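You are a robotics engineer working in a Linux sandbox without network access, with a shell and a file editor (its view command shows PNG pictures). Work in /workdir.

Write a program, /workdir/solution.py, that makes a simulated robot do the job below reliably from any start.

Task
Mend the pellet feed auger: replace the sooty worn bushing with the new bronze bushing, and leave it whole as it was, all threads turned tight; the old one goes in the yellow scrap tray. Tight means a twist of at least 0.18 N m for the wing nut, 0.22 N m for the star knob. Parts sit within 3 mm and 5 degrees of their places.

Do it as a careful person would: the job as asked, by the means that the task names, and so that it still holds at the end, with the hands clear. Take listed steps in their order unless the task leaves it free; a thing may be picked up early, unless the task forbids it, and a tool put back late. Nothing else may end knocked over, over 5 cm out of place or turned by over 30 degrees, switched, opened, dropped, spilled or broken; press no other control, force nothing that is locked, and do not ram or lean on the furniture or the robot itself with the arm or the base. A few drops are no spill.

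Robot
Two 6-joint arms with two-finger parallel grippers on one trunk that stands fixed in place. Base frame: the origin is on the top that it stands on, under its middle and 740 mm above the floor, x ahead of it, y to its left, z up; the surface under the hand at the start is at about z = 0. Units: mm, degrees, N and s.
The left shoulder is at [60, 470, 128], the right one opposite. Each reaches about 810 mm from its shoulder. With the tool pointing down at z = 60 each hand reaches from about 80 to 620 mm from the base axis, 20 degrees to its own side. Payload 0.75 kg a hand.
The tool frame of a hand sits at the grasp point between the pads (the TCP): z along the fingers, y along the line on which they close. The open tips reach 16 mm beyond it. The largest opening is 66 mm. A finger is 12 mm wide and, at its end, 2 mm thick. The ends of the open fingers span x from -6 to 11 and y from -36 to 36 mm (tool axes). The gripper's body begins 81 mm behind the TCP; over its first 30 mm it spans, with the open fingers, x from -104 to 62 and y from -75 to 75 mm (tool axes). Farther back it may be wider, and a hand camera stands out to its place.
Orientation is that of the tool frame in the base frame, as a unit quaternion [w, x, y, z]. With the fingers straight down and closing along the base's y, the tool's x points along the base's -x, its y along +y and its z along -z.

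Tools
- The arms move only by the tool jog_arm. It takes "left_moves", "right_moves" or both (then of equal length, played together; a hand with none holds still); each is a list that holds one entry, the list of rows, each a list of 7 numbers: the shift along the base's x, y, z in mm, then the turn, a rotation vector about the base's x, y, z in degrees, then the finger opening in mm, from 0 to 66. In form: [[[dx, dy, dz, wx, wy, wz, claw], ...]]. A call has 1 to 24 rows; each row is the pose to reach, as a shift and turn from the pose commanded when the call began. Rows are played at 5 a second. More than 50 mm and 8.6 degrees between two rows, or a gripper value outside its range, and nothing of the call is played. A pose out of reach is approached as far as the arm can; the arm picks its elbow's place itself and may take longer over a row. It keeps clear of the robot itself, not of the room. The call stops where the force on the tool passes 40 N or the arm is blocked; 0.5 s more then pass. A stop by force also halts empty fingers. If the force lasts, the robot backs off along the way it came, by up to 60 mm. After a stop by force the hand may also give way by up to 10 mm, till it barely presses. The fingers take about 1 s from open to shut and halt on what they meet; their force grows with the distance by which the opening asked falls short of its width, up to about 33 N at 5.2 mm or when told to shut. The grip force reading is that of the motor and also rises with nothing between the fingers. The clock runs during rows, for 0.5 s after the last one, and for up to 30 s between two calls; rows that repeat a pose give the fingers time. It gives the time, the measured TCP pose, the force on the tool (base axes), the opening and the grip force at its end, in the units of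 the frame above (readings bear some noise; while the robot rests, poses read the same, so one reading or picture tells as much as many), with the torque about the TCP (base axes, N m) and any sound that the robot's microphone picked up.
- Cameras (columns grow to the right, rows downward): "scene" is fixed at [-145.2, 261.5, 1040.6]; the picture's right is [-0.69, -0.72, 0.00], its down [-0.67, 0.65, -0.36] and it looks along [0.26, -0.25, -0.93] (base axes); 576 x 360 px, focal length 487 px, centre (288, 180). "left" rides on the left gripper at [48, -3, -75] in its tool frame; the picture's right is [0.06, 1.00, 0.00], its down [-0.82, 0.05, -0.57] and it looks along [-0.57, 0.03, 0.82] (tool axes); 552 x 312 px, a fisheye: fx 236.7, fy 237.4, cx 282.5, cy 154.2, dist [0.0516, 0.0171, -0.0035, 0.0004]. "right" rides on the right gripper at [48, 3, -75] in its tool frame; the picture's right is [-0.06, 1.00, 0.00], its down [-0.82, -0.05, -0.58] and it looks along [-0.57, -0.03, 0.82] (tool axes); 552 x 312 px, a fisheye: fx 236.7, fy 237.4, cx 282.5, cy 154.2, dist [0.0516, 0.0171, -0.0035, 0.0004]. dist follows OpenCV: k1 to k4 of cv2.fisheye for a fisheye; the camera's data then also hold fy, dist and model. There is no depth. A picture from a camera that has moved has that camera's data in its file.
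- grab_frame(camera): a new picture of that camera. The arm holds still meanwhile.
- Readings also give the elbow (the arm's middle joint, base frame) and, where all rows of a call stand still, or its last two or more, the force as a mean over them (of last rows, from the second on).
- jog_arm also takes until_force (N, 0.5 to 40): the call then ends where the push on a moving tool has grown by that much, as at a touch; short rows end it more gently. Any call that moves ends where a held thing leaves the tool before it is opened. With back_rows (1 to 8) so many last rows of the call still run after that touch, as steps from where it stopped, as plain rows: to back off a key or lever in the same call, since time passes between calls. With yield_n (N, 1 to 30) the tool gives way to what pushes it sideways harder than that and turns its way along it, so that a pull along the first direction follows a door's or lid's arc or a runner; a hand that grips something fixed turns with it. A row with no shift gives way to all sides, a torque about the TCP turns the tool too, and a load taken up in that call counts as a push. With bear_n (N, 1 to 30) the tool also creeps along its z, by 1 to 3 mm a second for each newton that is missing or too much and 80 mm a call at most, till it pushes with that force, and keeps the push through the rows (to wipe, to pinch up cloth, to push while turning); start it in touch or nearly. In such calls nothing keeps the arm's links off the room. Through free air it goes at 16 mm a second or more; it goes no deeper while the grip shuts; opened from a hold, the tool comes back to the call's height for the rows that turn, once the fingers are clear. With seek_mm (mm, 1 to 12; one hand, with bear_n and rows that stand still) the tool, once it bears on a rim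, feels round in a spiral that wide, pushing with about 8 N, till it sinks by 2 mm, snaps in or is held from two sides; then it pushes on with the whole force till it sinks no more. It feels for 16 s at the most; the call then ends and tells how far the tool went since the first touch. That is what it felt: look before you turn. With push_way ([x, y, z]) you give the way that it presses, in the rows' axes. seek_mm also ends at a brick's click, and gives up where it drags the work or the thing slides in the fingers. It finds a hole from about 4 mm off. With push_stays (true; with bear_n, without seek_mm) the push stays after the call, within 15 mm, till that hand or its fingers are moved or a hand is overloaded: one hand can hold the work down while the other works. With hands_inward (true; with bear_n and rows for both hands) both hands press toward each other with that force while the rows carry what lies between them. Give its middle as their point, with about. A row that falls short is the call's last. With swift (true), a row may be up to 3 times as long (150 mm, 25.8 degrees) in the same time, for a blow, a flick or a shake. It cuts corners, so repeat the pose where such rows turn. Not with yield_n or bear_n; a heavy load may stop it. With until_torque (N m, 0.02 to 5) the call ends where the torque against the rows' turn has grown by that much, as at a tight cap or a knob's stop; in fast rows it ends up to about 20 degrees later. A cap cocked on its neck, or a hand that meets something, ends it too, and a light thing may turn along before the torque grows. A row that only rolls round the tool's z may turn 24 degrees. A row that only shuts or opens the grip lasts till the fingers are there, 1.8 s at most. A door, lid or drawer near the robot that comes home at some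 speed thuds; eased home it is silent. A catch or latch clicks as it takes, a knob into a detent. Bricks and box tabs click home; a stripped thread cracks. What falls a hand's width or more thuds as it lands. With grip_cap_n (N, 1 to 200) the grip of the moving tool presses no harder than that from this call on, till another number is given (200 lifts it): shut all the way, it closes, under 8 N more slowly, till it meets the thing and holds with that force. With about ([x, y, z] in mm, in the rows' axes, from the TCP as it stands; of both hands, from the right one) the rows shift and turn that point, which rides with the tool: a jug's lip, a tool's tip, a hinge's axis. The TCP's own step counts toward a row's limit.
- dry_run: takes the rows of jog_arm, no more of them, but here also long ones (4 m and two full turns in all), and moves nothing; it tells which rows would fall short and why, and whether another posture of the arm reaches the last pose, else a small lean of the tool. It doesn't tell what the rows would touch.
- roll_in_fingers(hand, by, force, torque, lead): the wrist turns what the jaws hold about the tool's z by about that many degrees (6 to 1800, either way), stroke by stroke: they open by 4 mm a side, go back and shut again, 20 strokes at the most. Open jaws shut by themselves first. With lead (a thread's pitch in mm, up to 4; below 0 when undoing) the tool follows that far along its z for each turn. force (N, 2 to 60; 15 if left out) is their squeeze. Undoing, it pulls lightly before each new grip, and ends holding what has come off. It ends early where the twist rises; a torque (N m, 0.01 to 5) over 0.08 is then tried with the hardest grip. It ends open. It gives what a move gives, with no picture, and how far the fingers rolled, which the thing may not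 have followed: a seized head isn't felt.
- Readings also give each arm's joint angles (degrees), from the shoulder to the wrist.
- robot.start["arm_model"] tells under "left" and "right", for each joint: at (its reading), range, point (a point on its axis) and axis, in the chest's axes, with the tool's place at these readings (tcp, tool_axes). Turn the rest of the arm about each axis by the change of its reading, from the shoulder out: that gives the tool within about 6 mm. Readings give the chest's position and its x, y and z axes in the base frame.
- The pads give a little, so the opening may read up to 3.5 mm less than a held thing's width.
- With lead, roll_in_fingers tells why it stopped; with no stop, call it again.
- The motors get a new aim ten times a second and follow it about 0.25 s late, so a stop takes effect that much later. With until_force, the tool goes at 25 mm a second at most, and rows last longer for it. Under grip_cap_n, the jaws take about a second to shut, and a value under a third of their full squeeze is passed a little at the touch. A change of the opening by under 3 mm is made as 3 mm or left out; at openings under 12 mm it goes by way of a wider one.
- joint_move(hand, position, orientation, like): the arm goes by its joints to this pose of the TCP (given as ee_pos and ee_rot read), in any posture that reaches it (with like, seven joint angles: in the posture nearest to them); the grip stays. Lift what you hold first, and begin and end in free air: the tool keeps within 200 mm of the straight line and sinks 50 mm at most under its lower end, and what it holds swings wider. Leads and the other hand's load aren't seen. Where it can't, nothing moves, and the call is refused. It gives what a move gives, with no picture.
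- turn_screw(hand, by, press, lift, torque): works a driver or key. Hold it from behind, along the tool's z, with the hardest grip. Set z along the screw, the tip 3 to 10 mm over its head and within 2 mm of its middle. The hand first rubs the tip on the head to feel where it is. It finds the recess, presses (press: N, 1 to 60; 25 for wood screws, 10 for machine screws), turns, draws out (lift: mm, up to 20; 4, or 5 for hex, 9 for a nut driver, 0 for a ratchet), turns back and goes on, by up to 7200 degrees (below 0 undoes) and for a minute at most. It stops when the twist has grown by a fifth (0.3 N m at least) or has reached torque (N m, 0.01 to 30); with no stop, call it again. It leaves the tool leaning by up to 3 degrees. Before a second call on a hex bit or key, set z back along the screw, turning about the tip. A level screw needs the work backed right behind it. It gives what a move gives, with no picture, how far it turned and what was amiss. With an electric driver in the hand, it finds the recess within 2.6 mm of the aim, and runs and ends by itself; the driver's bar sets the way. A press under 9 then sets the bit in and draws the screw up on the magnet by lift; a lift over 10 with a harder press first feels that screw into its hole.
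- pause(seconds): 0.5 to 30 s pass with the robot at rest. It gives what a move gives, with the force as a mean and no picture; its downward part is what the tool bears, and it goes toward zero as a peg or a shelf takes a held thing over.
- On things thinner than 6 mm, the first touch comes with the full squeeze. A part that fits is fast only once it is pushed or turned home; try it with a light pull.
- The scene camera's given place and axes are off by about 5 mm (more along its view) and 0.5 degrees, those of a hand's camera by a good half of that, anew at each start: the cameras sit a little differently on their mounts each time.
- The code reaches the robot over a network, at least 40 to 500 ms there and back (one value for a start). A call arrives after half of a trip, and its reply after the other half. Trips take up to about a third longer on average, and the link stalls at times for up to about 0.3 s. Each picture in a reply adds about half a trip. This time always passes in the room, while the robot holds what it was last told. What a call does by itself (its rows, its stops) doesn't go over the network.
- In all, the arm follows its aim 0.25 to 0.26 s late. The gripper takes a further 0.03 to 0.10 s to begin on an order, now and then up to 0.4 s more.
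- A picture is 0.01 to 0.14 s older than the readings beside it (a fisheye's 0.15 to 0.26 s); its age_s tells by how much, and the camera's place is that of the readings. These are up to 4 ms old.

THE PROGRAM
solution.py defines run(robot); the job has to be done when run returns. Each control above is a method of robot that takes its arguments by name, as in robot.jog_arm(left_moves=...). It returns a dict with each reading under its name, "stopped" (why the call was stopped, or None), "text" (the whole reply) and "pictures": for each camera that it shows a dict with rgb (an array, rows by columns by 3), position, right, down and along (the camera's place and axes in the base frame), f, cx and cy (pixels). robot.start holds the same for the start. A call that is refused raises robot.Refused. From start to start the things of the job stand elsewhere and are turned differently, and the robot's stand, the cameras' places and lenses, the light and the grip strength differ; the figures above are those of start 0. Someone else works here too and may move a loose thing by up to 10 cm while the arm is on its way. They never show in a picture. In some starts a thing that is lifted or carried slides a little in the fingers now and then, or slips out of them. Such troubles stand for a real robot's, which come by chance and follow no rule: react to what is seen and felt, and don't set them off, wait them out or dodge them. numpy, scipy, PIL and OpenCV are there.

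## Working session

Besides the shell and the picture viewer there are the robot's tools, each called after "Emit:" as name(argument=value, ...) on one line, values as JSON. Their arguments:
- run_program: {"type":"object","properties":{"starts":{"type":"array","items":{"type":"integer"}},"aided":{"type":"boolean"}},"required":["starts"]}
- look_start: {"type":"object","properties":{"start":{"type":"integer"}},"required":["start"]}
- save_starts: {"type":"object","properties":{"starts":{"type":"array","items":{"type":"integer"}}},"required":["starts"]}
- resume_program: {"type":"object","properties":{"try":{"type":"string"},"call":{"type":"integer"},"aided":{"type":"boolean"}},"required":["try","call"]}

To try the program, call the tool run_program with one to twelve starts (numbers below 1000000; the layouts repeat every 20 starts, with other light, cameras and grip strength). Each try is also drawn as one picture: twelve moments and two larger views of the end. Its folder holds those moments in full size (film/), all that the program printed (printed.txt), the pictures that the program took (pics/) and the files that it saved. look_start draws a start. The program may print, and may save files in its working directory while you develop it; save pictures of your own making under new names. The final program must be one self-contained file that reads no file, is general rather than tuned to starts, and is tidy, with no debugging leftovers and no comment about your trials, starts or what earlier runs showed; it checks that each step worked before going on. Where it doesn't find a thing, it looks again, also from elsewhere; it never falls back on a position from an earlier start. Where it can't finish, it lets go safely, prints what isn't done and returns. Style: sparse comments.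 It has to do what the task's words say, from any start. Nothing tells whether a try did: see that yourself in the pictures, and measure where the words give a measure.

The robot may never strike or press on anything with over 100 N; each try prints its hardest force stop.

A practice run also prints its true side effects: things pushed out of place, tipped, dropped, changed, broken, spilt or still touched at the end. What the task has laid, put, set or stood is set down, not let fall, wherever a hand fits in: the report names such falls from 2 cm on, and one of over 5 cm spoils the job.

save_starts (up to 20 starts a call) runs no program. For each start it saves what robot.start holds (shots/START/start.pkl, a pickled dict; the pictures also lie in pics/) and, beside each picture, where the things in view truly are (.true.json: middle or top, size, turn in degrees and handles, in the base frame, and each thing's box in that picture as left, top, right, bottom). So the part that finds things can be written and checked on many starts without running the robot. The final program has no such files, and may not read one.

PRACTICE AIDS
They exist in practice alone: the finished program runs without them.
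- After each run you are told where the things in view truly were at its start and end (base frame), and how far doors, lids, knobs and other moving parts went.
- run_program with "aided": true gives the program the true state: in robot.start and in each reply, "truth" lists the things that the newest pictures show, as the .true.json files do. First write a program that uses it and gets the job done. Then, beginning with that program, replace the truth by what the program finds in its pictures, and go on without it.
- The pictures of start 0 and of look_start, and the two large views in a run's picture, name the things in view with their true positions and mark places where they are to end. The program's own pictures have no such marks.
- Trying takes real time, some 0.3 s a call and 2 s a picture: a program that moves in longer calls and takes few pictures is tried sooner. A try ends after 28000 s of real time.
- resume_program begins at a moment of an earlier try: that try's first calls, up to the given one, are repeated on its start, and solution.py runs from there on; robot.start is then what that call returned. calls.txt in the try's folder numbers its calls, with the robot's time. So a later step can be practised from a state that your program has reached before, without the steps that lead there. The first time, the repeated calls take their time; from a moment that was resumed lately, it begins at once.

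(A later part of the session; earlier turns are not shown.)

```bash
cd /workdir && sed -n 420,540p src/70_job.py && cat src/80_run.py && cat src/30_model.py && cat dev.py && cat cfg.py && cat plansim.py
```

```text
        if foot()[2] > bottom + 3 and not (has_slid() and foot()[2] < bottom + 3):
            raise Trouble(f"the {part.name} does not go down")
        arm.load = None
        part.put_on(kind.travel, yaw())
        return hand(bottom, offset, twist)

    def screw_on(self, arm, part, hold, start, aside=np.eye(4)):
        """Turns a nut or knob until it is tight; the hand has it at the roll start, aside of the hold."""
        kind, roll = part.kind, start
        # The pads of a leaning hand rub up and down on the part, most at the ends of a stroke.
        rub = np.sin(np.radians(lean_of(hold))) * kind.width / 35

        def tight():
            return arm.twist >= self.TIGHT + rub * abs(np.cos(np.radians(roll)))

        for _ in range(20):
            end = raised(self.on_thread(part, hold), -0.5)
            turned, stopped = self.stroke(arm, raised(end, 0 if part.threaded else -2.2), start, 180, -kind.pitch / 2,
                                          8 if part.height() < 1.2 * kind.pitch else 20, aside, until_torque=0.15 + rub)
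            roll = start + turned
            if arm.opening < 2:
                raise Trouble(f"the fingers slid off the {part.name}")
            if not part.threaded and norm(gap(arm.tool, rolled(end, roll) @ aside)[:2]) > 3 + kind.pinch / 5:
                self.stroke(arm, end, roll, 0, 0, 20, aside)
                arm.take_up(part, arm.grasp)
                raise Trouble(f"the {part.name} is cocked on its thread")
            for _ in range(40 if stopped else 0):
                if roll > 176 or tight():
                    break
                before = arm.q[5]
                arm.send([np.r_[0, 0, 0, arm.tool[:3, 2] * 6]])
                roll += abs(arm.q[5] - before)
            part.put_on(part.height() - kind.pitch * (roll - start) / 360, yaw_of(hold) - roll)
            part.threaded = part.height() < kind.travel - 1.4 * kind.pitch
            if tight():
                break
            self.regrip(arm, part, hold, roll, 0)
            start, aside = 0, np.eye(4)
        if not tight() or part.height() > 1.5 * kind.pitch:
            part.threaded = False
            part.put_on(part.height() if tight() else kind.travel, yaw_of(part.pose))
            raise Trouble(f"the {part.name} does not run down its thread")

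    def take_off(self, part):
        self.locate(part)
        if part.pinned and part.kind.pitch:
            self.unscrew(self.arm, part)
        elif part.pinned:
            self.pick(self.arm, part, self.spots(part))
        if self.holder(part):
            self.put_aside(self.holder(part))

    def scrap(self):
        self.locate(self.old)
        if self.old.pose is None or (np.abs(inv(self.tray) @ self.where(self.old))[:3, 3] > (60, 45, 35)).any():
            arm = self.holder(self.old)
            if arm is None or self.planner(arm).place_for_load(self.in_tray()) is None:
                arm = self.fetch(self.old, self.in_tray, self.arms)
            self.hover(arm, self.in_tray())
            self.see_tray(arm)
            self.set_down(arm, self.in_tray())

    def fit(self, part):
        arm, kind = self.arm, part.kind
        if part.threaded:
            self.screw_on(arm, part, *self.seize(arm, part, self.seats(part), -3))
        else:
            top = self.insert(self.fetch(part, lambda: self.seats(part), [arm]), part)
            if kind.pitch:
                aside = pose(p=Z * PADS - carry(arm.grasp, Z * (kind.pinch + lean_of(top) / 15)))
                self.screw_on(arm, part, inv(self.on_thread(part, np.eye(4), 0)) @ top @ inv(aside), 0, aside)
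        self.let_go(arm)
        if not kind.pitch and self.see_part(arm, part) and part.height() > 3:
            raise Trouble(f"the {part.name} stands above its seat")
        self.back_off()

    def back_off(self):
        """Lets go of what is fast, and takes each hand straight up out of the work."""
        for arm in self.arms:
            if not arm.load and arm.claw < 1:
                arm.release()
            planner = self.planner(arm)
            for _ in range(6):
                up = arm.reach(raised(arm.tool, 20), spare=0.4)
                if up is None or planner.room_at(arm.q, arm.opening) > 10:
                    break
                arm.move(raised(arm.tool, 20), 10)
                self.check_load(arm)

    def withdraw(self):
        for arm in self.arms:
            if arm.load:
                self.put_aside(arm)
            self.home(arm)

    def attempt(self, step, arguments=(), tries=12):
        """Runs a step, and again after each mishap; gives the last mishap if it never gets through."""
        trouble = None
        for arm in self.arms:
            arm.shunned = []
        for _ in range(tries):
            try:
                if trouble:
                    self.back_off()
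                step(*arguments)
                return None
            except (Trouble, self.robot.Refused, ValueError, cv2.error) as mishap:
                trouble = mishap
                print(f"Mishap: {mishap}.")
        return trouble


def run(robot):
    job = Job(robot)
    steps = job.steps()
    for i, (_, step, arguments) in enumerate(steps):
        trouble = job.attempt(step, arguments)
        if trouble:
            job.attempt(job.back_off, tries=2)
            job.attempt(job.withdraw, tries=3)
            print(f"Giving up, as {trouble}. Not done:", "; ".join(what for what, _, _ in steps[i:]) + ".")
            return
    print("The auger is mended and the worn bushing is in the tray.")
def cloud(solids):
    return np.vstack([s.points() for s in solids])


class Kind:
    """How a part looks and is held: pinch is the pads' height over its foot, period the turn between like grips.

    For a part that has tipped over, fallen gives the pinch and width, sides the edges, rests the tilts and spins.
    It counts as found where its likeness is above alike."""

    def __init__(self, edges, bulk, pinch, width, period, pitch=0.0, travel=0.0, fallen=None, sides=None, rests=(), alike=0.46):
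        self.edges, self.bulk, self.points, self.alike = edges, bulk, cloud(bulk), alike
        self.low, self.high = self.points.min(0), self.points.max(0)
        self.pinch, self.width, self.period, self.pitch, self.travel = pinch, width, period, pitch, travel
        self.fallen, self.sides, self.rests = fallen or (pinch, width), sides or edges, [(0, 0), *rests]

    def shape(self, tilt):
        return self.sides if tilt > 30 else self.edges

    def grip(self, T):
        """The pinch, the width and the opening to come with, for the part at T."""
        pinch, width = self.fallen if tilt_of(T) > 30 else (self.pinch, self.width)
        return pinch, width, min(66.0, width + 20)

    def laid(self, tilt, spin=0.0):
        """Its pose on the table when tilted so far, with its pinch over the origin."""
        T = pose(rot(Y * tilt) @ rot(Z * spin))
        body = cloud([s for s in self.bulk if s.radius] or self.bulk)
        return nudge(T, np.r_[-self.grip(T)[0] * T[0, 2], 0, -carry(T, body)[:, 2].min(), 0, 0, 0])

    def middle(self, T):
        return carry(T, Z * self.high[2] / 2)

    def floor(self, T):
        return carry(T, self.points)[:, 2].min()

    def holds(self, T, step, lean, along, cant, skew):
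        """Poses of a hand, in the frame of the part at T, that leans so far ahead, cants sideways and is skew to it."""
        pinch, tilt, turns = self.grip(T)[0], tilt_of(T), np.arange(0, 360, step)
        if tilt < 30:
            lift = (abs(lean) / 15 if self.pitch else max(-lean, 0) / 11) + abs(cant) / 3
            point = pose(rot(X * cant), (along, 0, pinch + lift))
            hands = [T @ point @ hand_pose((0, 0, 0), turn + skew, lean) for turn in turns]
        else:
            point, lowest = carry(T, Z * pinch), max(self.floor(T), 0) + 5 + abs(lean) / 12
            point[2] = point[2] if point[2] > lowest + 3 else lowest
            yaws = yaw_of(T) + turns if tilt > 150 else heading(T[:3, 2]) + np.array([0, 180])
            hands = [hand_pose(point, yaw, lean) for yaw in yaws]
        return inv(T) @ np.array(hands) @ pose(p=-Z * PADS)

    def rough_holds(self, T):
        """For each heading: an opening, poses of a hand that gets the part at T between its fingers at all, and their costs."""
        points, long = carry(T, self.points), self.high[0] > 33
        for turn in range(0, 360, 15):
            yaw = heading(T[:3, 0] if long or tilt_of(T) % 170 < 10 else T[:3, 2]) + turn
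            width, hands, costs = np.ptp(points @ rot(Z * yaw)[:, 1]), [], []
            opening = min(66.0, round(width) + 18)
            for lean, cant, along in itertools.product(range(-48, 49, 12), range(-24, 25, 8), (0, 28, -28, 55, -55) if long else (0,)):
                hand = hand_pose(self.middle(T) + along * T[:3, 0], yaw, lean) @ pose(rot(X * cant)) @ pose(p=-Z * PADS)
                hand = raised(hand, max(points[:, 2].min(), 0) + 1.5 - carry(hand, fingertips(opening))[:, 2].min())
                if carry(hand, Z * 16)[2] + width / 2 * abs(hand[2, 1]) < points[:, 2].max() - 3:
                    hands.append(hand)
                    costs.append(abs(lean) / 20 + abs(cant) / 8 + abs(along) / 20 + width / 25 + 1.5 * (turn % 90 > 0))
            if hands and (width < 60 or long and width < 80):
                yield opening, np.array(hands), np.array(costs)


def fingertips(opening):
    return [(x, y * opening / 2, 16) for x in (-2, 7.7) for y in (-1, 1)]


PADS = 12.0  # how far beyond the TCP the pads pinch
# The auger's frame: origin on the table under the shaft, x along the plate. Its chute may be on either side.
STUD = 55.0
STUD_THREAD, STUD_TOP, SHOULDER, SHAFT_THREAD, SHAFT_TOP = 116.0, 128.0, 136.0, 150.0, 164.0
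HOUSING = [block(-85.4, 85.4, -60.3, 60.3, 0, 4), Solid(4, 80, radius=30.5, rims=()), block(-70, 70, -36, 36, 80, 94),
           block(-23.1, 23.1, -74.5, 74.5, 20, 61.3, plain=True), ring(10.4, 93, 94),
           *(ring(4.7, 4, 9.5, (70.2 * i, 45.2 * j)) for i in (-1, 1) for j in (-1, 1)),
           *(ring(6.85, 94, 106, (STUD * i, 0)) for i in (-1, 1)),
           *(Solid(106, STUD_TOP, (STUD * i, 0), 3, plain=True) for i in (-1, 1)),
           Solid(94, SHOULDER, radius=6, plain=True), Solid(SHOULDER, SHAFT_TOP, radius=4, plain=True)]
HOUSING_POINTS = cloud(HOUSING)
SEATED_PLATE = block(-70, 70, -20, 20, 106, 116)
TRAY = [ring(None, 0, 25, outline=rounded(64.5, 49.5, 8))]
TRAY_POINTS = cloud([block(-65, 65, -50, -45, 0, 25), block(-65, 65, 45, 50, 0, 25),
                     block(-65, -60, -50, 50, 0, 25), block(60, 65, -50, 50, 0, 25)])
TRAY_FLOOR = 4.0
MIDDLE = np.array([230.0, 0, 0])  # of the stretch that both hands reach
# The robot's post and its two bases, the walls at the table's right end and far side, and the clutter in its far left corner.
FIXTURES = np.vstack([cloud([Solid(0, 30, radius=45), Solid(0, 150, radius=25)]),
                      *(Solid(0, z, (60, y), r).points(10) for y in (-470, 470) for z, r in ((30, 100), (170, 50))),
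                      list(itertools.product(range(0, 620, 20), [-605], range(15, 500, 30))),
                      list(itertools.product([612], range(-600, 700, 20), range(15, 500, 30))),
                      list(itertools.product(range(440, 620, 20), (595, 640, 690), range(15, 200, 30)))])
# How each is spotted from afar: a colour, the level and half sizes of its patch, and the shape.
AUGER_MARK = "red", 113, (70, 20), HOUSING + [SEATED_PLATE]
TRAY_MARK = "yellow", 15, (65, 50), TRAY

ARC = np.radians(np.linspace(20, 170, 12))
WING = np.array([(7, 3.3), (14, 6.5), (17, 12.5), (16.5, 17.5), (14, 19.7), (9.5, 19.7), (7.3, 17.5), (6.7, 11)])
BUSHING = Kind([Solid(12, 24, radius=17, bore=6.4), Solid(0, 12, radius=10, bore=6.4, rims=(0,))],
               [Solid(12, 24, radius=17), Solid(0, 12, radius=10)], 19, 32, 15,
               fallen=(18, 32), rests=((60, 0), (90, 0), (180, 0)), alike=0.6)
PLATE = Kind([block(-70, 70, -20, 20, 0, 10), ring(6.8, 0, 10), *(ring(3.45, 0, 10, (STUD * i, 0)) for i in (-1, 1))],
             [block(-70, 70, -20, 20, 0, 10)], 6.5, 39.5, 180, alike=0.6)
NUT = Kind([ring(7.04, 0, 11, bore=3.1),
            *(Wire(np.c_[i * (12 + 5.1 * np.cos(ARC)), 0 * ARC + 1.76 * j, 13.6 + 6.2 * np.sin(ARC)]) for i in (-1, 1) for j in (-1, 1))],
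           [Solid(0, 11, radius=7), block(-17, 17, -2, 2, 4, 20)], 7.5, 12.5, 180, pitch=1.0, travel=6.3,
           fallen=(13.6, 32), rests=((90, 72), (90, 90), (90, 108), (117, 90)),
           sides=[Solid(0, 11, radius=7, bore=3.1), *(Fin(WING * (i, 1), 1.76) for i in (-1, 1))])
GEAR = Kind([ring(24, 0, 14, outline=lobed(24, 28, 3.6, 2), bore=4.3)], [Solid(0, 14, radius=28)], 7.5, 53.2, 15,
            fallen=(7, 53.2), sides=[Solid(0, 14, radius=24, outline=lobed(24, 28, 3.6, 2), bore=4.3)], rests=((90, 0),))
KNOB = Kind([ring(14, 15, 28.5, outline=lobed(6, 16.85, 3.05, 10)), Solid(0, 15, radius=8, plain=True)],
            [Solid(16, 28.5, radius=16.5), Solid(0, 16, radius=8.5)], 20.5, 30, 60, pitch=1.25, travel=8.0,
            fallen=(21.7, 31), rests=((68, 30), (90, 30), (180, 0)),
            sides=[Solid(16.2, 28.5, radius=15, outline=lobed(6, 16.5, 3.6, 10)), Solid(0, 16.2, radius=8.6, bore=4, rims=(0,))])


class Part:
    """One part. Its pose is in the auger's frame while it is on its pin, else in the base frame, or None if not known.

    Its gates are the heights at which it may catch on its way down the pin, each with the play that it has there."""

    def __init__(self, name, kind, seat, gates, colour=None, pinned=True):
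        self.name, self.kind, self.seat, self.gates, self.colour = name, kind, upright(seat), gates, colour
        self.top = gates[0][0]
        self.pinned, self.pose, self.last_seen, self.sought = pinned, self.seat if pinned else None, None, []
        self.lifted_at, self.threaded, self.aloft, self.not_behind = 0.0, False, False, []

    def height(self):
        """How far above its seat it is on its pin."""
        return self.pose[2, 3] - self.seat[2, 3]

    def put_on(self, height, yaw):
        self.pinned, self.pose = True, upright(self.seat[:3, 3] + Z * np.clip(height, 0, self.kind.travel), yaw)

    def tilt(self):
        """How it lies, or lay before it was lifted."""
        return self.lifted_at if self.pose is None else tilt_of(self.pose)

    def lose(self, T, slipped=False):
        self.pinned, self.threaded, self.pose, self.last_seen = False, False, None, T[:3, 3]
        self.aloft, self.not_behind = slipped or T[2, 3] > 60, []


# ---- dev helpers
import pickle, time, os, io, traceback
np.set_printoptions(precision=1, suppress=True, linewidth=200)
_print = print
def print(*a, **k):
    if not str(a[0]).startswith('Mishap'): _print(*a, **k)
class Spy:
    def __init__(s, robot, n=0): s._r = robot; s.start = robot.start; s.Refused = robot.Refused; s.n = n; s.truth = {}; s.fresh = []; s.clock=robot.start['clock']; s.note(robot.start); s.last=robot.start
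    def note(s, r):
        for t in r.get('truth') or []:
            s.truth[t['name'] + ('' if 'nut' not in t['name'] else str([u for u in r['truth'] if 'nut' in u['name']].index(t)))] = t
        if r.get('truth') is not None: s.fresh = r['truth']
    def __getattr__(s, k):
        f = getattr(s._r, k)
        def g(**a):
            r = f(**a); s.n += 1; s.note(r); s.clock = r.get('clock', s.clock)
            if 'left_force' in r: s.last = r
            ex = [x for x in r['text'].split('\n') if not x.strip().startswith(('left_', 'right_', 'chest', 'clock', 'left joints', 'right joints', 'taken', 'stops so far', 'hardest press', 'hardest press of'))]
            if k != 'dry_run' and (ex or r['stopped']): say('!', k, str(ex or r['stopped'])[:170].replace('the commanded pose is now the measured one', ''))
            return r
        return g
LOG, MOVES, D = [], [], {}
TRACE = open('trace.txt', 'w')
def say(*a, loud=False):
    r = D['robot']; line = '%d %.0fs ' % (r.n, r.clock) + ' '.join(('%.2f' % x if isinstance(x, float) else str(x)) for x in a)
    print(line, file=TRACE, flush=True)
    if loud: print(line)
def ps(T): return '%s y%.0f t%.0f' % (T[:3, 3], yaw_of(T), min(tilt_of(T), 180 - tilt_of(T)))
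def true_of(part):
    key = part.name.split()[-1]; 
    return [(t['centre'], t['yaw'], t['tilt']) for t in getattr(D['robot'], 'fresh', []) if key in t['name'] and 'centre' in t]
def hook(cls, name, after, before=None):
    f = getattr(cls, name)
    def g(self, *a, **k):
        pre = before(self, *a, **k) if before else None
        r = f(self, *a, **k); after(self, r, pre, *a, **k); return r
    setattr(cls, name, g)
def logscene(job, v, pre):
    v.idx = len(LOG); LOG.append(dict(tag='scene', rgb=v.rgb, f=v.f, c=v.c, k=v.k, pose=v.pose, tool=None, truth=getattr(job.robot, 'fresh', None)))
hook(Job, 'scene', logscene)
hook(Job, 'find_auger', lambda s, r, pre, views: say('auger', r, s.cal.x[:3], s.arm.errors()[:6], s.scene_shift))
def logpic(arm, v, pre):
    v.entry = dict(tag='%d' % arm.robot.n, rgb=v.rgb, f=v.f, c=v.c, k=v.k, pose=v.pose, tool=v.tool, op=arm.opening, truth=getattr(arm.robot, 'fresh', None), auger=arm.cal.auger(), load=arm.load and arm.load.name, grasp=arm.grasp, arm=arm.name)
    v.idx = len(LOG); LOG.append(v.entry)
hook(Arm, 'look', logpic)
def repose(arm, r, pre, v):
    if hasattr(v, 'entry'): v.entry.update(pose=v.pose, tool=v.tool, auger=arm.cal.auger())
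hook(Arm, 'place', repose)
hook(Arm, 'fit_auger', lambda s, r, pre, v, *a, **k: say('  pic', v.idx, 'auger', r, float(v.share), 'corr', gap(v.tool, pre), 'at', ps(v.tool)), lambda s, v, *a, **k: v.tool)
hook(Arm, 'fit_fingers', lambda s, r, pre, v: r or say('  pic', v.idx, 'FINGERS FAILED'))
def played(s, r, pre, targets, *a, **k):
    MOVES.append((s.name, pre, targets[-1], s.q, s.lag, s.learned, k.get("learn"), s.load and s.load.name))
    say('    mv', ps(s.tool), 'err', gap(s.tool, s.tool_at(targets[-1])), 'op', s.opening, 'F', np.array(r[s.name + '_force']), 'tw', float(s.twist))
hook(Arm, 'play', played, lambda s, *a, **k: s.q)
def owner(s, shape): return [p for p in s.parts if shape in (p.kind.edges, p.kind.sides)][0]
hook(Job, 'match', lambda s, r, pre, v, shape, guess, *a, **k: say('  pic', v.idx, 'held' if len(a) > 1 else 'part', owner(s, shape).name.split()[-1], ps(r[0]), 'T%.0f' % tilt_of(r[0]), 'moved', gap(r[0], guess[len(guess) // 2 * (len(a) < 2)]), 'n', len(guess), 'share', float(r[1]), true_of(owner(s, shape))))
hook(Job, 'blobs', lambda s, r, pre, part, views, o: say('  blobs', part.name, [v.idx for v in views], *[T[:2, 3] for T in r[:5]]))
hook(Job, 'find_tray', lambda s, r, pre, *a: say('  tray', ps(s.tray)))
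hook(Job, 'see_tray', lambda s, r, pre, *a: say('  tray seen', ps(s.tray)))
hook(Job, 'close_on', lambda s, r, pre, arm, part: say('  shut', part.name, arm.opening))
hook(Arm, 'send', lambda s, r, pre, rows, *a, **k: len(rows) == 1 and abs(rows[0][5]) > 3 and say('    twist', float(s.twist), float(s.lag[5])))
hook(Pin, 'note', lambda s, r, pre, o, play, passed: say('  gate', 'passed' if passed else 'MISS', o, play, 'next', s.likeliest()))
_send, _lift = Arm.send, Job.lift
def lift(job, arm, part, grasp):
    D['lifts'] = D.get('lifts', -1) + 1
    if D['lifts'] in D['plan']:
        D['armed'] = D['plan'][D['lifts']]
    _lift(job, arm, part, grasp)
def send(arm, rows, claw=None, **o):
    if not arm.load: D['armed'] = None
    if D.get('armed') is not None and arm.load and claw is None and len(rows) >= 4:
        if D['armed'] >= len(rows): D['armed'] -= len(rows)
        else:
            k = min(D['armed'], len(rows) - 1); D['armed'] = None; name = arm.load.name
            at = nudge(arm.tool, rows[k]) @ arm.grasp
            _send(arm, rows[:k + 2], ([0] * k + [min(66, arm.opening + 12)] * 2)[:len(rows)], **o)
            r = arm.grip(0); arm.rest(2.0); D['dropped'] = name
            say('DROP', name, at[:3, 3].round(), loud=True)
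            return r
    return _send(arm, rows, claw, **o)
Arm.send, Job.lift = send, lift
def landed(s, r, pre, part, *a):
    if D.get('dropped') == part.name and part.pose is not None:
        D['dropped'] = None; say('FOUND', 'pin' if part.pinned else '', s.where(part)[:3, 3].round(), 'T%.0f' % tilt_of(part.pose), loud=True)
hook(Job, 'search', landed)
hook(Job, 'uncover', lambda s, r, pre, part: say('UNCOVERED', r, loud=True), lambda s, part: say('UNCOVER', part.name, loud=True))
hook(Job, 'rescue', lambda *a: None, lambda s, part: say('RESCUE', part.name, loud=True))
hook(Job, 'recognise', lambda s, r, pre, part, views, T, leaning=False: say('  recog', part.name, [v.idx for v in views], 'at', T[:3, 3].round(), 'score', float(r[1]), r[0] is not None and (part.kind.middle(r[0]).round(), round(tilt_of(r[0]))), 'bare %.1f' % s.table.bareness(T[:3, 3]), 'cpu %.0f' % (time.process_time() - pre), true_of(part)), lambda *a, **k: time.process_time())
class Pk(pickle.Pickler):
    def persistent_id(s, o):
        if o is D['robot']: return 'ROBOT'
        if isinstance(o, (type, Kind)):
            for k, v in globals().items():
                if v is o: return k
class Unpk(pickle.Unpickler):
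    def persistent_load(s, k): return D['robot'] if k == 'ROBOT' else globals()[k]
CFG = {}
exec(open('/workdir/cfg.py').read())
def run(robot):
    first = 0; rng = np.random.default_rng(int(abs(robot.start['left_ee_pos'][0] * 1000 + robot.start['right_force'][0] * 10)))
    D['plan'] = CFG.get('plan') or {int(i): int(rng.choice([3, 4, rng.integers(5, 35), rng.integers(5, 35)])) for i in rng.choice(CFG.get('among', 12), CFG.get('drops', 0), replace=False)}
    if CFG.get('resume'):
        path, first, *name = CFG['resume']; D['robot'] = Spy(robot)
        job, n = Unpk(open('/workdir/runs/%s/%s.pkl' % (path, name[0] if name else 'ck_%d' % first), 'rb')).load(); D['robot'].n = n
        job.table.obstacles = np.vstack([job.table.obstacles, FIXTURES])
        for p in job.parts: p.not_behind = getattr(p, 'not_behind', [])
        for a in job.arms:
            q = a.q; a.take(robot.start) if a.name + '_ee_pos' in robot.start else None; a.lag = a.lag + q - a.q
    else:
        D['robot'] = Spy(robot); job = Job(D['robot'])
    t0 = time.time()
    try:
        for i, (what, step, arguments) in enumerate(job.steps()):
            if i < first: continue
            if i > CFG.get('last', 99): break
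            Pk(open('ck_%d.pkl' % i, 'wb')).dump((job, D['robot'].n)); say('STEP', i, what, loud=CFG.get('loud', False))
            def traced(*a):
                try: step(*a)
                except (Trouble, robot.Refused) as e:
                    key = (D['robot'].n, str(e)); say('MISHAP', i, e, loud=key != D.get('said')); D['said'] = key
                    Pk(open('mis_%d.pkl' % D['robot'].n, 'wb')).dump((job, D['robot'].n)); raise
            if job.attempt(traced, arguments, CFG.get('tries', 8)): raise Trouble('gave up')
        say('DONE', loud=True)
    except Exception as e:
        say('FAILED', i, what, repr(e), loud=True); traceback.print_exc(file=TRACE)
        if not isinstance(e, Trouble): print(traceback.format_exc()[-700:])
    finally:
        try:
            v = View(D['robot'].grab_frame(camera='scene')['pictures']['scene']); LOG.append(dict(tag='end', rgb=v.rgb, f=v.f, c=v.c, k=v.k, pose=v.pose, tool=None, truth=getattr(D['robot'], 'fresh', None)))
        except Exception: pass
        pickle.dump(LOG, open('log.pkl', 'wb')); pickle.dump(MOVES, open('moves.pkl', 'wb')); print('real %.0f s, cpu %.0f s' % (time.time() - t0, time.process_time())); TRACE.flush()
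CFG=dict(tries=3)
# offline check of the planner on surveyed maps
from t5 import *
import time
def desc(W): return '%.0f/%.0f'%(yaw_of(W),np.degrees(np.arcsin(W[2,0]))*-1)+('c%.0f'%np.degrees(np.arcsin(W[2,1])) if abs(W[2,1])>.02 else '')
ST=dict(detours=0)
_d=Planner.detour
def detour(s,*a): ST['detours']+=1;return _d(s,*a)
Planner.detour=detour
def world(n):
    J=surveyed('03%d_start%d'%(5+(n>89),n))[0];log=[]
    for a in J.arms: a.q=Arm.HOME.copy();a.calibrated=True
    def go(arm,T,op):
        q=arm.reach(T,spare=.4);P=J.planner(arm);legs=P.route(q,op);d=ST.pop('detours');ST['detours']=0
        room=min(P.rooms([arm.q]+sum(legs,[]),op,[])) if legs else -99
        if d or room<4: log.append('[D%d r%.0f]'%(d,room))
        arm.q=q
    def pick(arm,part,places):
        h=J.hold(arm,part,places);assert h is not None;W=J.where(part)@h;log.append(arm.name[0]*(arm is not J.arm)+desc(W)+('a%.0f'%carry(h,Z*12)[0] if part is J.plate else ''))
        go(arm,raised(W,J.rise(part)),part.kind.grip(part.pose)[2]);arm.load,arm.grasp=part,inv(h);arm.opening=part.kind.grip(part.pose)[1]
        part.lifted_at,part.pose,part.pinned=part.tilt(),None,False
    def unscrew(arm,part):
        h=J.planner(arm,part).hold(part.kind,J.where(part),35,J.spots(part),True);W=J.where(part)@h;log.append(desc(W));go(arm,raised(W,35),50);arm.load,arm.grasp=part,inv(upright((0,0,0),-yaw_of(h))@h);arm.opening=part.kind.width
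        part.pose,part.pinned=None,False
    def set_down(arm,places):
        T=J.planner(arm).place_for_load(places);W=T@inv(arm.grasp);log.append('>%d,%d;'%(*T[:2,3],) if T[2,3]<50 else ';');go(arm,raised(W,places.rise),arm.opening);arm.load.pose=T;arm.load=None;arm.opening=min(66,arm.opening+14)
    def fit(part):
        arm=J.fetch(part,lambda:J.seats(part),[J.arm]);set_down(arm,J.seats(part));part.pose=inv(J.cal.auger())@part.pose;part.pinned=True
    J.pick,J.unscrew,J.set_down,J.fit=pick,unscrew,set_down,fit;J.hover=J.see_tray=lambda *a:None
    return J,log
if __name__=='__main__':
  for n in map(int,sys.argv[1:]):
    J,log=world(n);t0=time.time()
    for what,step,args in J.steps()[1:-1]:
        try: step(*args)
        except Exception as e: log.append('FAIL %s %r'%(what,e));break
    print(n,'%.0fs'%(time.time()-t0),' '.join(log).replace(' >','>').replace(' ;',';'),flush=True)
```

```bash
cd /workdir && cat src/50_plan.py && cat src/60_find.py && cat ed.py build.sh lib.py
```

```text
Places = collections.namedtuple("Places", "costs poses rise")
HAND_BOXES = [((-104, -75, -135), (62, 75, -81)), ((20, -25, -100), (66, 25, -62)), ((-55, -55, -245), (55, 55, -135))]
HAND_CORNERS = np.array([(x, y, high[2]) for low, high in HAND_BOXES for x in (low[0], high[0]) for y in (low[1], high[1])])
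KNUCKLES = [(-10, -30, -40), (-10, 30, -40)]
STROKE_OPEN = 45.0
SWEEP = np.array([1, 1, 1, 0.5, 0.5, 0.2])  # how much each joint moves the hand


def outside(P, low, high):
    return np.maximum(np.subtract(low, P), P - high).max(1)


def clearance(tool, opening, points, kind=None, grasp=None):
    """How far the hand, and what it holds, stays from the points and the hand's body from the table."""
    near = points[np.abs(points - tool[:3, 3] + 110 * tool[:3, 2]).max(1) < 200]
    room = carry(tool, HAND_CORNERS)[:, 2].min() - 8
    if len(near):
        P = carry(inv(tool), near)
        x, y, back = P[:, 0], np.abs(P[:, 1]) - opening / 2, 16 - P[:, 2]
        fingers = np.max([-2 - 0.365 * back - x, x - 7.7 - 0.2 * back, -y, y - 2.1 - 0.43 * back, -back, back - 97], 0)
        room = min(room, fingers.min(), *(outside(P, *box).min() - 5 for box in HAND_BOXES))
        if kind is not None:
            room = min(room, outside(carry(inv(grasp), P), kind.low, kind.high).min())
    return room


def forearm_clearance(arm, q, points):
    tall = points[points[:, 2] > 110]
    elbow, wrist = arm.chain.links(q)[2][[2, 4]]
    t = np.clip((tall - wrist) @ (elbow - wrist) / norm(elbow - wrist) ** 2, 0, 1)
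    return np.linalg.norm(tall - wrist - t[:, None] * (elbow - wrist), axis=1).min(initial=500) - 45


def hop(lean, share):
    """How far the open hand rises on its way back, so that it passes over the part, also with the lower finger."""
    return 18 + 0.3 * abs(lean) * np.sin(np.pi * share)


def lean_of(tool):
    return 180 - tilt_of(tool)


class Planner:
    """Rates poses and ways of one arm among obstacle points."""

    def __init__(self, arm, points):
        self.arm, self.points, self.known = arm, points, {}

    def strains(self, tools, opening, rise, strokes):
        """What it costs the arm to work at each of these poses and rise from it, or inf; strokes turn half a round from there."""
        arm = self.arm
        # A hold that is already taken gets some leeway.
        spare, dip = (0.45, 5) if arm.load else (0.0, 1)
        q = arm.postures(tools)
        strain = np.maximum(arm.strain(q), arm.strain(arm.postures(raised(tools, rise))))
        from_base = np.maximum(np.abs(carry_all(tools, KNUCKLES) - arm.shoulder * (1, 1, 0)) - Z * 80, 0)
        strain = np.maximum(strain, (185 - np.linalg.norm(from_base, axis=2).min(1)) / 32)
        tips = carry_all(tools, fingertips(opening))
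        fine = (strain <= 1 + spare) & (tips[..., 2].min(1) > -dip) & (carry_all(tools, HAND_CORNERS)[..., 2].min(1) > 8.5)
        costs = strain + 2 * np.maximum(strain - 0.7, 0) + 8 * np.maximum(strain - 0.9, 0) + np.abs(q[:, 5]) / 600
        if strokes:
            lean = np.degrees(np.arccos(np.clip(-tools[:, 2, 2], -1, 1)))
            fine &= (np.abs(q[:, 5] + 180 * arm.chain.sense) < arm.LIMITS[5, 1]) & (lean < 27 + 20 * spare)
            costs += (np.maximum(lean - 12, 0) / 7) ** 2
        return np.where(fine, costs, np.inf)

    def crowding(self, tool, opening, rise, strokes):
        """What the things around such a pose add to its cost."""
        if any(norm(d[:3]) < 45 and norm(d[3:]) < 25 for d in (gap(raised(tool, rise), T) for T in self.arm.shunned)):
            return np.inf
        poses = [(tool, opening - 18), *((raised(tool, dz), opening) for dz in np.linspace(0, rise, 4))]
        if strokes:
            poses += [(rolled(tool, roll), STROKE_OPEN) for roll in (0, 180)]
            for t in np.linspace(0, 1, 13):
                poses += [(rolled(tool, 180 * t), opening - 20), (raised(rolled(tool, 180 * t), hop(lean_of(tool), t)), STROKE_OPEN)]
        room = min(12, forearm_clearance(self.arm, self.arm.postures(tool[None])[0], self.points))
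        for T, gape in poses:
            room = min(room, clearance(T, gape, self.points))
            if room < (-1.5 if self.arm.load else 0.5):
                return np.inf
        return 1.5 * (1 - room / 12) + max(0, 3 - room)

    def cheapest(self, tools, extras, work, bound=np.inf, count=1, most=400):
        """So many of the poses, as (cost, index), that cost least and less than bound; work is (opening, rise, strokes)."""
        least, found = extras + self.strains(tools, *work), []
        for i in np.argsort(least)[:most]:
            if least[i] >= bound:
                break
            key = (np.round(tools[i, :3] * (100, 100, 100, 1)).astype(int).tobytes(), work)
                self.known[key] = self.crowding(tools[i], *work)
            if least[i] + self.known[key] < bound:
                found = sorted([*found, (least[i] + self.known[key], i)])[:count]
                bound = found[-1][0] if len(found) == count else bound
        return found

    def placing(self, kind, grasp, opening, places, bound=np.inf):
        """The cheapest of the places for a part held so, as (cost, pose); the pose is None if there is none."""
        costs, poses, rise = places
        if len(poses) and tilt_of(poses[0]) % 179 > 1:
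            # A tilted part is spun about its axis till the fingers close level.
            poses = np.vstack([rolled(poses, turn - yaw_of(inv(grasp))) for turn in (0, 180)])
            costs = np.tile(costs, 2)
        strokes = kind.pitch > 0 and bool((poses[:, 2, 3] > 100).any())
        for cost, i in self.cheapest(poses @ inv(grasp), costs, (opening, rise, strokes), bound) if len(poses) else ():
            return cost, poses[i]
        return np.inf, None

    def hold(self, kind, source, rise, places, strokes=False, step=15):
        """The cheapest hold on a part at source with which it also gets to one of the places, or None."""
        if not len(places.poses):
            return None
        best, opening = (np.inf, None), kind.grip(source)[2]
        slant = abs(tilt_of(source) - tilt_of(places.poses[0])) / 2
        leans = range(-52, 53, 4) if slant > 10 else range(-42, 43, 6)
        alongs, cants = ((0, 15, -15, 30, -30), (0, 6, -6)) if kind is PLATE else ((0,), (0,))
        skews = (0, 15, -15) if kind is NUT and not strokes and tilt_of(source) < 30 else (0,)
        ways = [(abs(abs(lean) - slant) / 9 + 0.4 * (lean < 0) + np.abs(rest) @ (1 / 10, 1 / 3, 1 / 5), lean, *rest)
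                for lean, *rest in itertools.product(leans, alongs, cants, skews)]
        for base, *way in sorted(ways):
            if base >= best[0]:
                break
            holds = kind.holds(source, step if strokes or kind.period == 15 else kind.period, *way)
            for first, i in self.cheapest(source @ holds, base, (opening, rise, strokes), best[0], 4):
                second, _ = self.placing(kind, inv(holds[i]), opening, places, best[0] - first)
                best = min(best, (first + second, holds[i]), key=lambda option: option[0])
        if best[1] is None and step > 5 and (strokes or kind is BUSHING):
            return self.hold(kind, source, rise, places, strokes, 5)
        return best[1]

    def place_for_load(self, places):
        arm = self.arm
        return self.placing(arm.load.kind, arm.grasp, min(66.0, round(arm.opening) + 20), places)[1]

    def room_at(self, q, opening):
        arm = self.arm
        tool, kind = arm.tool_at(q), arm.load and arm.load.kind
        lowest = carry(tool @ arm.grasp, kind.points)[:, 2].min() if kind else tool[2, 3] - 16
        return min(lowest, clearance(tool, opening, self.points, kind, arm.grasp), forearm_clearance(arm, q, self.points))

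    def ascent(self, q, opening):
        """Joint poses, with their heights, that lead up from q, sidestepping where the arm or the room asks for it."""
        arm, way = self.arm, []
        while True:
            tool = arm.tool_at(q)
            way.append((tool[2, 3], q))
            inward = (arm.shoulder - tool[:3, 3] + 200 * tool[:3, 2]) * (1, 1, 0)
            best = -np.inf, None
            for step, turn in [(0, 0), *((step, turn) for step in (18, 36) for turn in (0, 60, -60, 120, -120, 180))]:
                if tool[2, 3] > 340 or best[0] > 20 - step / 6:
                    break
                new = arm.reach(pose(tool[:3, :3], tool[:3, 3] + rot(Z * turn) @ inward / norm(inward) * step + Z * 40),
                                spare=max(0, arm.strain(q) - 1) + 0.2)
                if new is not None:
                    new[5] = q[5] + wrap(new[5] - q[5])
                    best = max(best, (min(21, self.room_at(new, opening)) - step / 6, new), key=lambda option: option[0])
            q = best[1]
            if q is None:
                return way

    def rooms(self, way, opening, ends):
        """The room at small steps along a way of joint poses, save where it is just leaving or nearing a cramped end."""
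        for a, b in zip(way, way[1:]):
            for q in np.linspace(a, b, 2 + int((np.abs(b - a) * SWEEP).max() / 1.2)):
                room, p = self.room_at(q, opening), self.arm.tool_at(q)[:3, 3]
                yield room if all(room < least + norm(p - end) / 10 - 2 for end, least in ends) else np.inf

    def detour(self, goal, opening, ends, margin):
        """Legs that lead to the goal by two poses picked from a scatter around the way's ends, or None."""
        def free(*way):
            return all(room >= margin for room in self.rooms(way, opening, ends))

        def handy(q):
            tool = self.arm.tool_at(q)
            return lean_of(tool) < 50 and (np.abs(tool[:3, 3]) < (500, 560, 400)).all() and self.room_at(q, opening) > margin + 12

        start, scatter = self.arm.q, CHANCE.normal(size=(400, 6)) * (22, 10, 22, 15, 20, 25)
        firsts, lasts = ([q for q in np.clip([Arm.HOME, *(end + scatter)], *Arm.LIMITS.T) if handy(q) and free(end, q)] for end in (start, goal))
        ways = sorted(([start, a, b, goal] for a in firsts for b in lasts), key=lambda way: np.linalg.norm(np.diff(way, axis=0) * SWEEP, axis=1).sum())
        return next(([[q] for q in way[1:]] for way in ways[:100] + ways[100::1 + len(ways) // 300] if free(*way[1:3])), None)

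    def route(self, goal, opening):
        """Legs, each a list of joint poses, that lead to the goal over everything in between; none if there is no way."""
        start, wanted = self.arm.q, 20
        ends = [(self.arm.tool_at(q)[:3, 3], self.room_at(q, opening)) for q in (start, goal)]
        best = min(self.rooms([start, goal], opening, ends)), [[goal]]
        ascents = [] if best[0] >= wanted else [self.ascent(q, opening) for q in (start, goal)]
        for height, via in [*((height, []) for height in range(130, 371, 40)), (250, [Arm.HOME]), (370, [Arm.HOME])]:
            if best[0] >= wanted:
                break
            up, down = ([q for i, (z, q) in enumerate(way) if not i or z < height + 20] for way in ascents)
            room = min(self.rooms(up + via + down[::-1], opening, ends))
            if room > best[0] + 1:
                best = room, [leg for leg in (up[1:], via, down[-1:], down[-2::-1]) if leg]
        for margin in (11, 5, 1):
            legs = best[1] if best[0] >= margin else self.detour(goal, opening, ends, margin)
            if legs:
                return legs
        return []


def tint(view, name):
    """How much each pixel has the colour of that name, from 0 to 1, whatever the light's cast."""
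    light = np.log(view.rgb.astype(np.float32) + 12)
    ratios = light[..., :2] - light[..., 1:]
    u, v = np.moveaxis(ratios - np.median(ratios[(view.lab[..., 0] > 45) & ~view.masked], 0), -1, 0)
    strength = {"red": (u - np.maximum(v, 0) - 0.15) / 0.3, "yellow": (v - 1.5 * u - 0.1) / 0.2,
                "bronze": np.minimum(u + v - 0.2, 2 * v - u) / 0.3}[name]
    return cv2.GaussianBlur(np.clip(strength, 0, 1), (0, 0), 0.8)


def morph(mask, operation, radius):
    disc = cv2.getStructuringElement(cv2.MORPH_ELLIPSE, (2 * radius + 1,) * 2)
    return cv2.morphologyEx(mask.astype(np.uint8), operation, disc) > 0


def regions(mask, least):
    count, labels, stats, _ = cv2.connectedComponentsWithStats(mask.astype(np.uint8), connectivity=4)
    return [labels == i for i in range(1, count) if stats[i, cv2.CC_STAT_AREA] >= least]


def busy(view, limit):
    """Pixels that are on an edge or dark, as no bare table is."""
    lab = cv2.GaussianBlur(view.lab, (0, 0), 0.9)
    slope = np.hypot(*(np.linalg.norm(cv2.Sobel(lab, cv2.CV_32F, i, 1 - i) / 8, axis=2) for i in (0, 1)))
    return (slope > limit) | (lab[..., 0] < 30)


def tabletop(view):
    """Pixels of the wide plain stretches."""
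    marks = sum(regions(busy(view, 1.6), 30), view.masked | (np.linalg.norm(view.lab[..., 1:], axis=2) > 30))
    wide = regions(morph(~marks, cv2.MORPH_ERODE, 3 if view.k is None else 9), 2000 if view.k is None else 800)
    return morph(sum(wide, np.zeros_like(marks)), cv2.MORPH_DILATE, 3 if view.k is None else 9)


class Table:
    """A map of the table: where it is bare, and what stands on it besides the job's things."""

    CELL, LOW, HIGH = 4.0, np.array([-40.0, -600.0]), np.array([640.0, 600.0])
    TALLEST = 270.0

    def __init__(self):
        self.grid = np.stack(np.meshgrid(*(np.arange(a, b, self.CELL) for a, b in zip(self.LOW, self.HIGH)), [0.0], indexing="ij"), -1)[:, :, 0]
        self.bare = self.within = np.zeros(self.grid.shape[:2], bool)
        self.obstacles = self.cells(24) + Z * self.TALLEST

    def index(self, P):
        i = np.clip(np.round((np.asarray(P)[..., :2] - self.LOW) / self.CELL).astype(int), 0, np.subtract(self.bare.shape, 1))
        return i[..., 0], i[..., 1]

    def cells(self, step):
        return self.grid[::int(step / self.CELL), ::int(step / self.CELL)].reshape(-1, 3)

    def heap(self, blocked):
        """Points on the top and sides of what covers these cells: it leans back where it faces the robot, else it is sheer."""
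        soft = cv2.GaussianBlur(blocked.astype(np.float32), (0, 0), 6)
        rim, (ahead, aside) = blocked & ~morph(blocked, cv2.MORPH_ERODE, 3), np.gradient(soft)
        foot = blocked & ~morph(blocked, cv2.MORPH_ERODE, 1) & (ahead > 1.2 * np.abs(aside))
        height = np.minimum(15 + 2.7 * self.CELL * cv2.distanceTransform((~foot).astype(np.uint8), cv2.DIST_L2, 5), self.TALLEST)
        layers = [(blocked, height), *((rim & (height > z), 0 * height + z) for z in np.arange(15, self.TALLEST, 30))]
        return np.vstack([(self.grid + Z * z[..., None])[::3, ::3][where[::3, ::3]] for where, z in layers])

    def assume_full(self, middle):
        """Until the table is charted, takes it for a pit with the work at its bottom."""
        cells = self.cells(16)
        height = 2 * np.linalg.norm(cells - middle, axis=1) - 160
        self.obstacles = (cells + Z * np.minimum(height, self.TALLEST)[:, None])[height > 20]

    def covered(self, points, margin):
        """The cells under these points, with a margin."""
        mask = np.zeros(self.bare.shape, bool)
        mask[self.index(points)] = True
        return morph(morph(mask, cv2.MORPH_CLOSE, 3), cv2.MORPH_DILATE, round(margin / self.CELL))

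    def chart(self, views, middle, known):
        """Maps the table from the views; known are points of the things that count apart."""
        distance, none = np.linalg.norm(self.grid - middle, axis=2), np.zeros_like(self.bare)
        plain = (morph(self.top(view, tabletop(view), 0)[0] > 0.5, cv2.MORPH_ERODE, 1) for view in views)
        bare = sum((r for mask in plain for r in regions(mask, 30) if distance[r].min() < 380), none)
        bare = morph(sum((r for r in regions(morph(bare, cv2.MORPH_OPEN, 2), 2000) if distance[r].min() < 250), none), cv2.MORPH_DILATE, 1)
        rest = ~morph(bare, cv2.MORPH_DILATE, 1) & ~self.covered(np.vstack([known, FIXTURES]), 24)
        blocked = morph(sum(regions(morph(rest, cv2.MORPH_OPEN, 9), 300), none), cv2.MORPH_CLOSE, 20)
        self.bare = morph(bare, cv2.MORPH_DILATE, 1) & ~blocked
        hull = cv2.convexHull(cv2.findNonZero(self.bare.astype(np.uint8)))
        self.within = morph(cv2.fillConvexPoly(none.astype(np.uint8), hull, 1), cv2.MORPH_ERODE, 7)
        self.obstacles = np.vstack([FIXTURES, self.heap(cv2.dilate(blocked.astype(np.uint8), np.ones((1, 7))) > 0)])

    def top(self, view, image, z):
        """The image as it lies on the level z, and where the view shows that level."""
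        uv = view.pixels(self.grid + Z * z)
        seen = view.clear(uv)
        return view.sample(uv, image.astype(np.float32)) * seen, seen

    def stamp(self, cue, seen, half, count, yaws=range(0, 180, 6)):
        """The best places, as (score, pose), of a rectangle that holds the cue while its surround does not."""
        def mean(part):
            return np.divide(*(cv2.filter2D(a.astype(np.float32), -1, part / part.sum()) + b for a, b in ((cue, 0), (seen, 0.15))))

        n = int(norm(half) / self.CELL) + 6
        cells = np.stack(np.mgrid[-n:n + 1, -n:n + 1], -1) * self.CELL
        outs = [(np.abs(cells @ rot(Z * yaw)[:2, :2]) - half).max(-1) for yaw in yaws]
        scores = [mean(out < 0) - 1.5 * mean((out > 5) & (out < 22)) for out in outs]
        best, turn, found = np.max(scores, 0), np.argmax(scores, 0), []
        for _ in range(count):
            i = np.unravel_index(best.argmax(), best.shape)
            found.append((best[i], upright(self.grid[i], yaws[turn[i]])))
            best[np.linalg.norm(self.grid - self.grid[i], axis=2) < max(40, 0.7 * max(half))] = -1
        return [place for place in found if place[0] > 0.12]

    def spot(self, view, colour, z, half, shape):
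        """Places of a big coloured thing whose edges the view bears out, as (score, pose), the best first."""
        found = []
        for score, guess in self.stamp(*self.top(view, tint(view, colour), z), half, 3):
            T, share = fit_part(view, shape, guess, np.diag(np.square([8, 8, 3, 0.7, 0.7, 6])), (7, 5, 4, 3, 3, 2, 2, 2), step=4)
            found.append((score * share, upright(T[:3, 3] * (1, 1, 0), yaw_of(T))))
        return sorted(found, key=lambda place: -place[0])

    def blobs(self, views, points, colour, half):
        """Small things on the table, as (score, pose), apart from the things that the points stand for."""
        relief, cue, weight = np.zeros(self.bare.shape, np.float32), 0, 0
        np.maximum.at(relief, self.index(points), points[:, 2])
        relief = cv2.dilate(cv2.morphologyEx(relief, cv2.MORPH_CLOSE, np.ones((5, 5), np.uint8)), np.ones((3, 3), np.uint8))
        for view in views:
            marks = morph(busy(view, 3.5), cv2.MORPH_CLOSE, 2)
            top, seen = self.top(view, np.maximum(tint(view, colour), 0.4 * marks) if colour else marks, 10)
            eye, seen = view.pose[:3, 3], seen & self.within
            for z in (3, *range(10, int(min(self.TALLEST, eye[2])), 10)):
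                seen &= relief[self.index(self.grid + (eye - self.grid) * max(z - 10, 0) / (eye[2] - 10))] < z
            cue, weight = cue + top * seen, weight + seen
        return self.stamp(cue / np.maximum(weight, 1), weight > 0, half, 20, range(0, 180, 6) if half[0] > 2 * half[1] else (0,))

    def bareness(self, p):
        return cv2.blur(self.bare.astype(np.float32), (11, 11))[self.index(p)]

    def room(self, taken):
        """A function that gives how far a place is from all that is not bare table."""
        used = np.zeros(self.bare.shape, np.uint8)
        used[self.index(taken)] = 1
        free = self.bare & (cv2.morphologyEx(used, cv2.MORPH_CLOSE, np.ones((5, 5), np.uint8)) == 0)
        distance = cv2.distanceTransform(np.pad(free, 1).astype(np.uint8), cv2.DIST_L2, 5)[1:-1, 1:-1] * self.CELL
        return lambda p: distance[self.index(p)]


def sub(f, a, b):
    p='/workdir/'+('src/' if f[0].isdigit() else '')+f
    s=open(p).read(); assert s.count(a)>=1,(f,a); open(p,'w').write(s.replace(a,b))
def between(f, a, b, new):
    p='/workdir/'+('src/' if f[0].isdigit() else '')+f
    s=open(p).read(); i=s.index(a); j=s.index(b,i+1) if b else len(s); open(p,'w').write(s[:i]+new+s[j:])
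#!/bin/bash
cd /workdir; cat src/*.py "$@" > solution.py; python3 -m py_compile solution.py && wc -l solution.py
import glob,pickle,json,sys
exec(''.join(open(f).read() for f in sorted(glob.glob('/workdir/src/*.py'))))
from mont import mont
np.set_printoptions(precision=2, suppress=True, linewidth=200)
def logview(e):
    v=View.__new__(View);v.rgb=e['rgb'];v.height,v.width=v.rgb.shape[:2];v.f=e['f'];v.c=e['c'];v.k=e['k'];v.pose=v.read=e['pose'];v.tool=e['tool'];v.opening=e['op']
    v.lab=cv2.GaussianBlur(cv2.cvtColor(v.rgb.astype(np.float32)/255,cv2.COLOR_RGB2LAB),(0,0),0.6);v.mask_fingers(inv(v.tool)@v.pose,v.opening);v.known=np.zeros_like(v.masked);return v
def load(run): return pickle.load(open(glob.glob(f'/workdir/runs/{run}*/log.pkl')[0],'rb'))
def ortho(v,T,half,px=400):
    g=(np.arange(px)+.5)/px*2*half-half;P=np.stack([*np.meshgrid(g,-g),np.zeros((px,px))],-1)
    return v.sample(v.pixels(carry(T,P)),v.rgb)[:,:,::-1].copy()
def plot(series,w=600,h=220,title=''):
    im=np.full((h,w,3),255,np.uint8);xs=np.concatenate([s[0] for s in series]);ys=np.concatenate([s[1] for s in series])
    x0,x1,y0,y1=xs.min(),xs.max()+1e-9,ys.min(),ys.max()+1e-9
    f=lambda x,y:(int(45+(x-x0)/(x1-x0)*(w-55)),int(h-18-(y-y0)/(y1-y0)*(h-28)))
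    for y in np.linspace(y0,y1,5): cv2.line(im,f(x0,y),f(x1,y),(220,220,220));cv2.putText(im,'%.2f'%y,(0,f(x0,y)[1]+4),0,.38,(0,0,0))
    for x in np.linspace(x0,x1,5): cv2.line(im,f(x,y0),f(x,y1),(220,220,220));cv2.putText(im,'%.1f'%x,(f(x,y0)[0]-18,h-4),0,.38,(0,0,0))
    for s,c in zip(series,[(200,0,0),(0,0,255),(0,160,0),(160,0,160),(0,160,160)]):
        p=[f(x,y) for x,y in zip(s[0],s[1])]
        for a in p: cv2.circle(im,a,2,c,-1)
        if len(s)>2: cv2.polylines(im,[np.array(p)],False,c)
    cv2.putText(im,title,(50,20),0,.5,(0,0,0));return im
def scenes():
    out=[]
    for f in sorted(glob.glob('/workdir/runs/*/scene.pkl')):
        pic,th,qs,start=pickle.load(open(f,'rb'));out.append((f.split('/')[-2].split('start')[1],pic,th,qs,start))
    return out
def allscenes():
    out=[(n,View(p),th) for n,p,th,qs,st in scenes()]
    for n in range(20):
        st=pickle.load(open(f'/workdir/shots/{n}/start.pkl','rb'));th={}
        for f in glob.glob(f'/workdir/shots/{n}/pics/*.true.json'):
            j=json.load(open(f))
            for t in (j if isinstance(j,list) else j.get('things',j)): th[t['name']]=t
        out.append((str(n),View(st['pictures']['scene']),th))
    return out
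def anyview(e):
    if e['tool'] is not None: return logview(e)
    v=View.__new__(View);v.rgb=e['rgb'];v.height,v.width=v.rgb.shape[:2];v.f=e['f'];v.c=e['c'];v.k=e['k'];v.pose=v.read=e['pose']
    v.lab=cv2.GaussianBlur(cv2.cvtColor(v.rgb.astype(np.float32)/255,cv2.COLOR_RGB2LAB),(0,0),0.6);v.masked=v.known=np.zeros((v.height,v.width),bool);return v
class FakeRobot:
    class Refused(Exception): pass
class _Unpk(pickle.Unpickler):
    def persistent_load(s, k): return FakeRobot() if k == 'ROBOT' else globals()[k]
    def find_class(s, m, n): return globals()[n] if n in globals() and 'numpy' not in m else super().find_class(m, n)
def ck(run, name):
    return _Unpk(open(glob.glob(f'/workdir/runs/{run}*/{name}.pkl')[0], 'rb')).load()[0].up()
def up(job):
    for a in job.arms:
        a.width=getattr(a,'width',0.);c=a.chain;tool,axes,points=c.links(np.zeros(6));c.sense=np.sign(axes[0,2]);c.bones=points[2]-points[1],norm(points[4]-points[2]),norm(tool[:3,3]-points[4])
    for p in job.parts: p.lifted_at=getattr(p,'lifted_at',0.);p.aloft=getattr(p,'aloft',False);p.threaded=getattr(p,'threaded',False);p.sought=getattr(p,'sought',[]);p.not_behind=getattr(p,'not_behind',[])
    return job
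Job.up=up
def overlay(v, shape, T, camera=None, zoom=3, box=None, colour=(0,255,0)):
    cam = inv(T) @ (v.pose if camera is None else camera)
    P,_=seen_edges(v,shape,cam,(),1.5);uv=v.pixels(P,cam)
    c=np.median(uv,0).astype(int);r=box or int(np.abs(uv-c).max()+15)
    im=cv2.copyMakeBorder(v.rgb[:,:,::-1],r+300,r+300,r+300,r+300,0)[c[1]+300:c[1]+300+2*r,c[0]+300:c[0]+300+2*r]
    z=zoom if box else 330/(2*r)
    im=cv2.resize(im,(int(round(2*r*z)),)*2,interpolation=cv2.INTER_CUBIC)
    for p in (uv-c+r+.5)*z: cv2.circle(im,(int(p[0]),int(p[1])),1,colour,-1)
    return im
def showmap(job, marks=(), name='/tmp/m.png'):
    im=np.zeros((680,1200,3),np.uint8)
    b=cv2.resize(job.table.bare.astype(np.uint8)*90,(1200,680),interpolation=0);im[:]=b[...,None]
    for p in job.table.obstacles: cv2.circle(im,(int(p[1]+600),int(p[0]+40)),2,(0,int(p[2]*.9),255),-1)
    for p in job.things()[::3]: cv2.circle(im,(int(p[1]+600),int(p[0]+40)),1,(255,100,0),-1)
    for p in marks: cv2.circle(im,(int(p[1]+600),int(p[0]+40)),4,(0,255,0),1)
    im=cv2.resize(im[::-1,::-1],None,fx=.75,fy=.75,interpolation=cv2.INTER_AREA)
    cv2.imwrite(name,im);return im
def pics(run, camera):
    out=[]
    for f in sorted(glob.glob(f'/workdir/runs/{run}*/pics/*_{camera}.json')):
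        j=json.load(open(f));j['rgb']=cv2.imread(f[:-4]+'png')[:,:,::-1].copy();j['file']=f.split('/')[-1];out.append(j)
    return out
```

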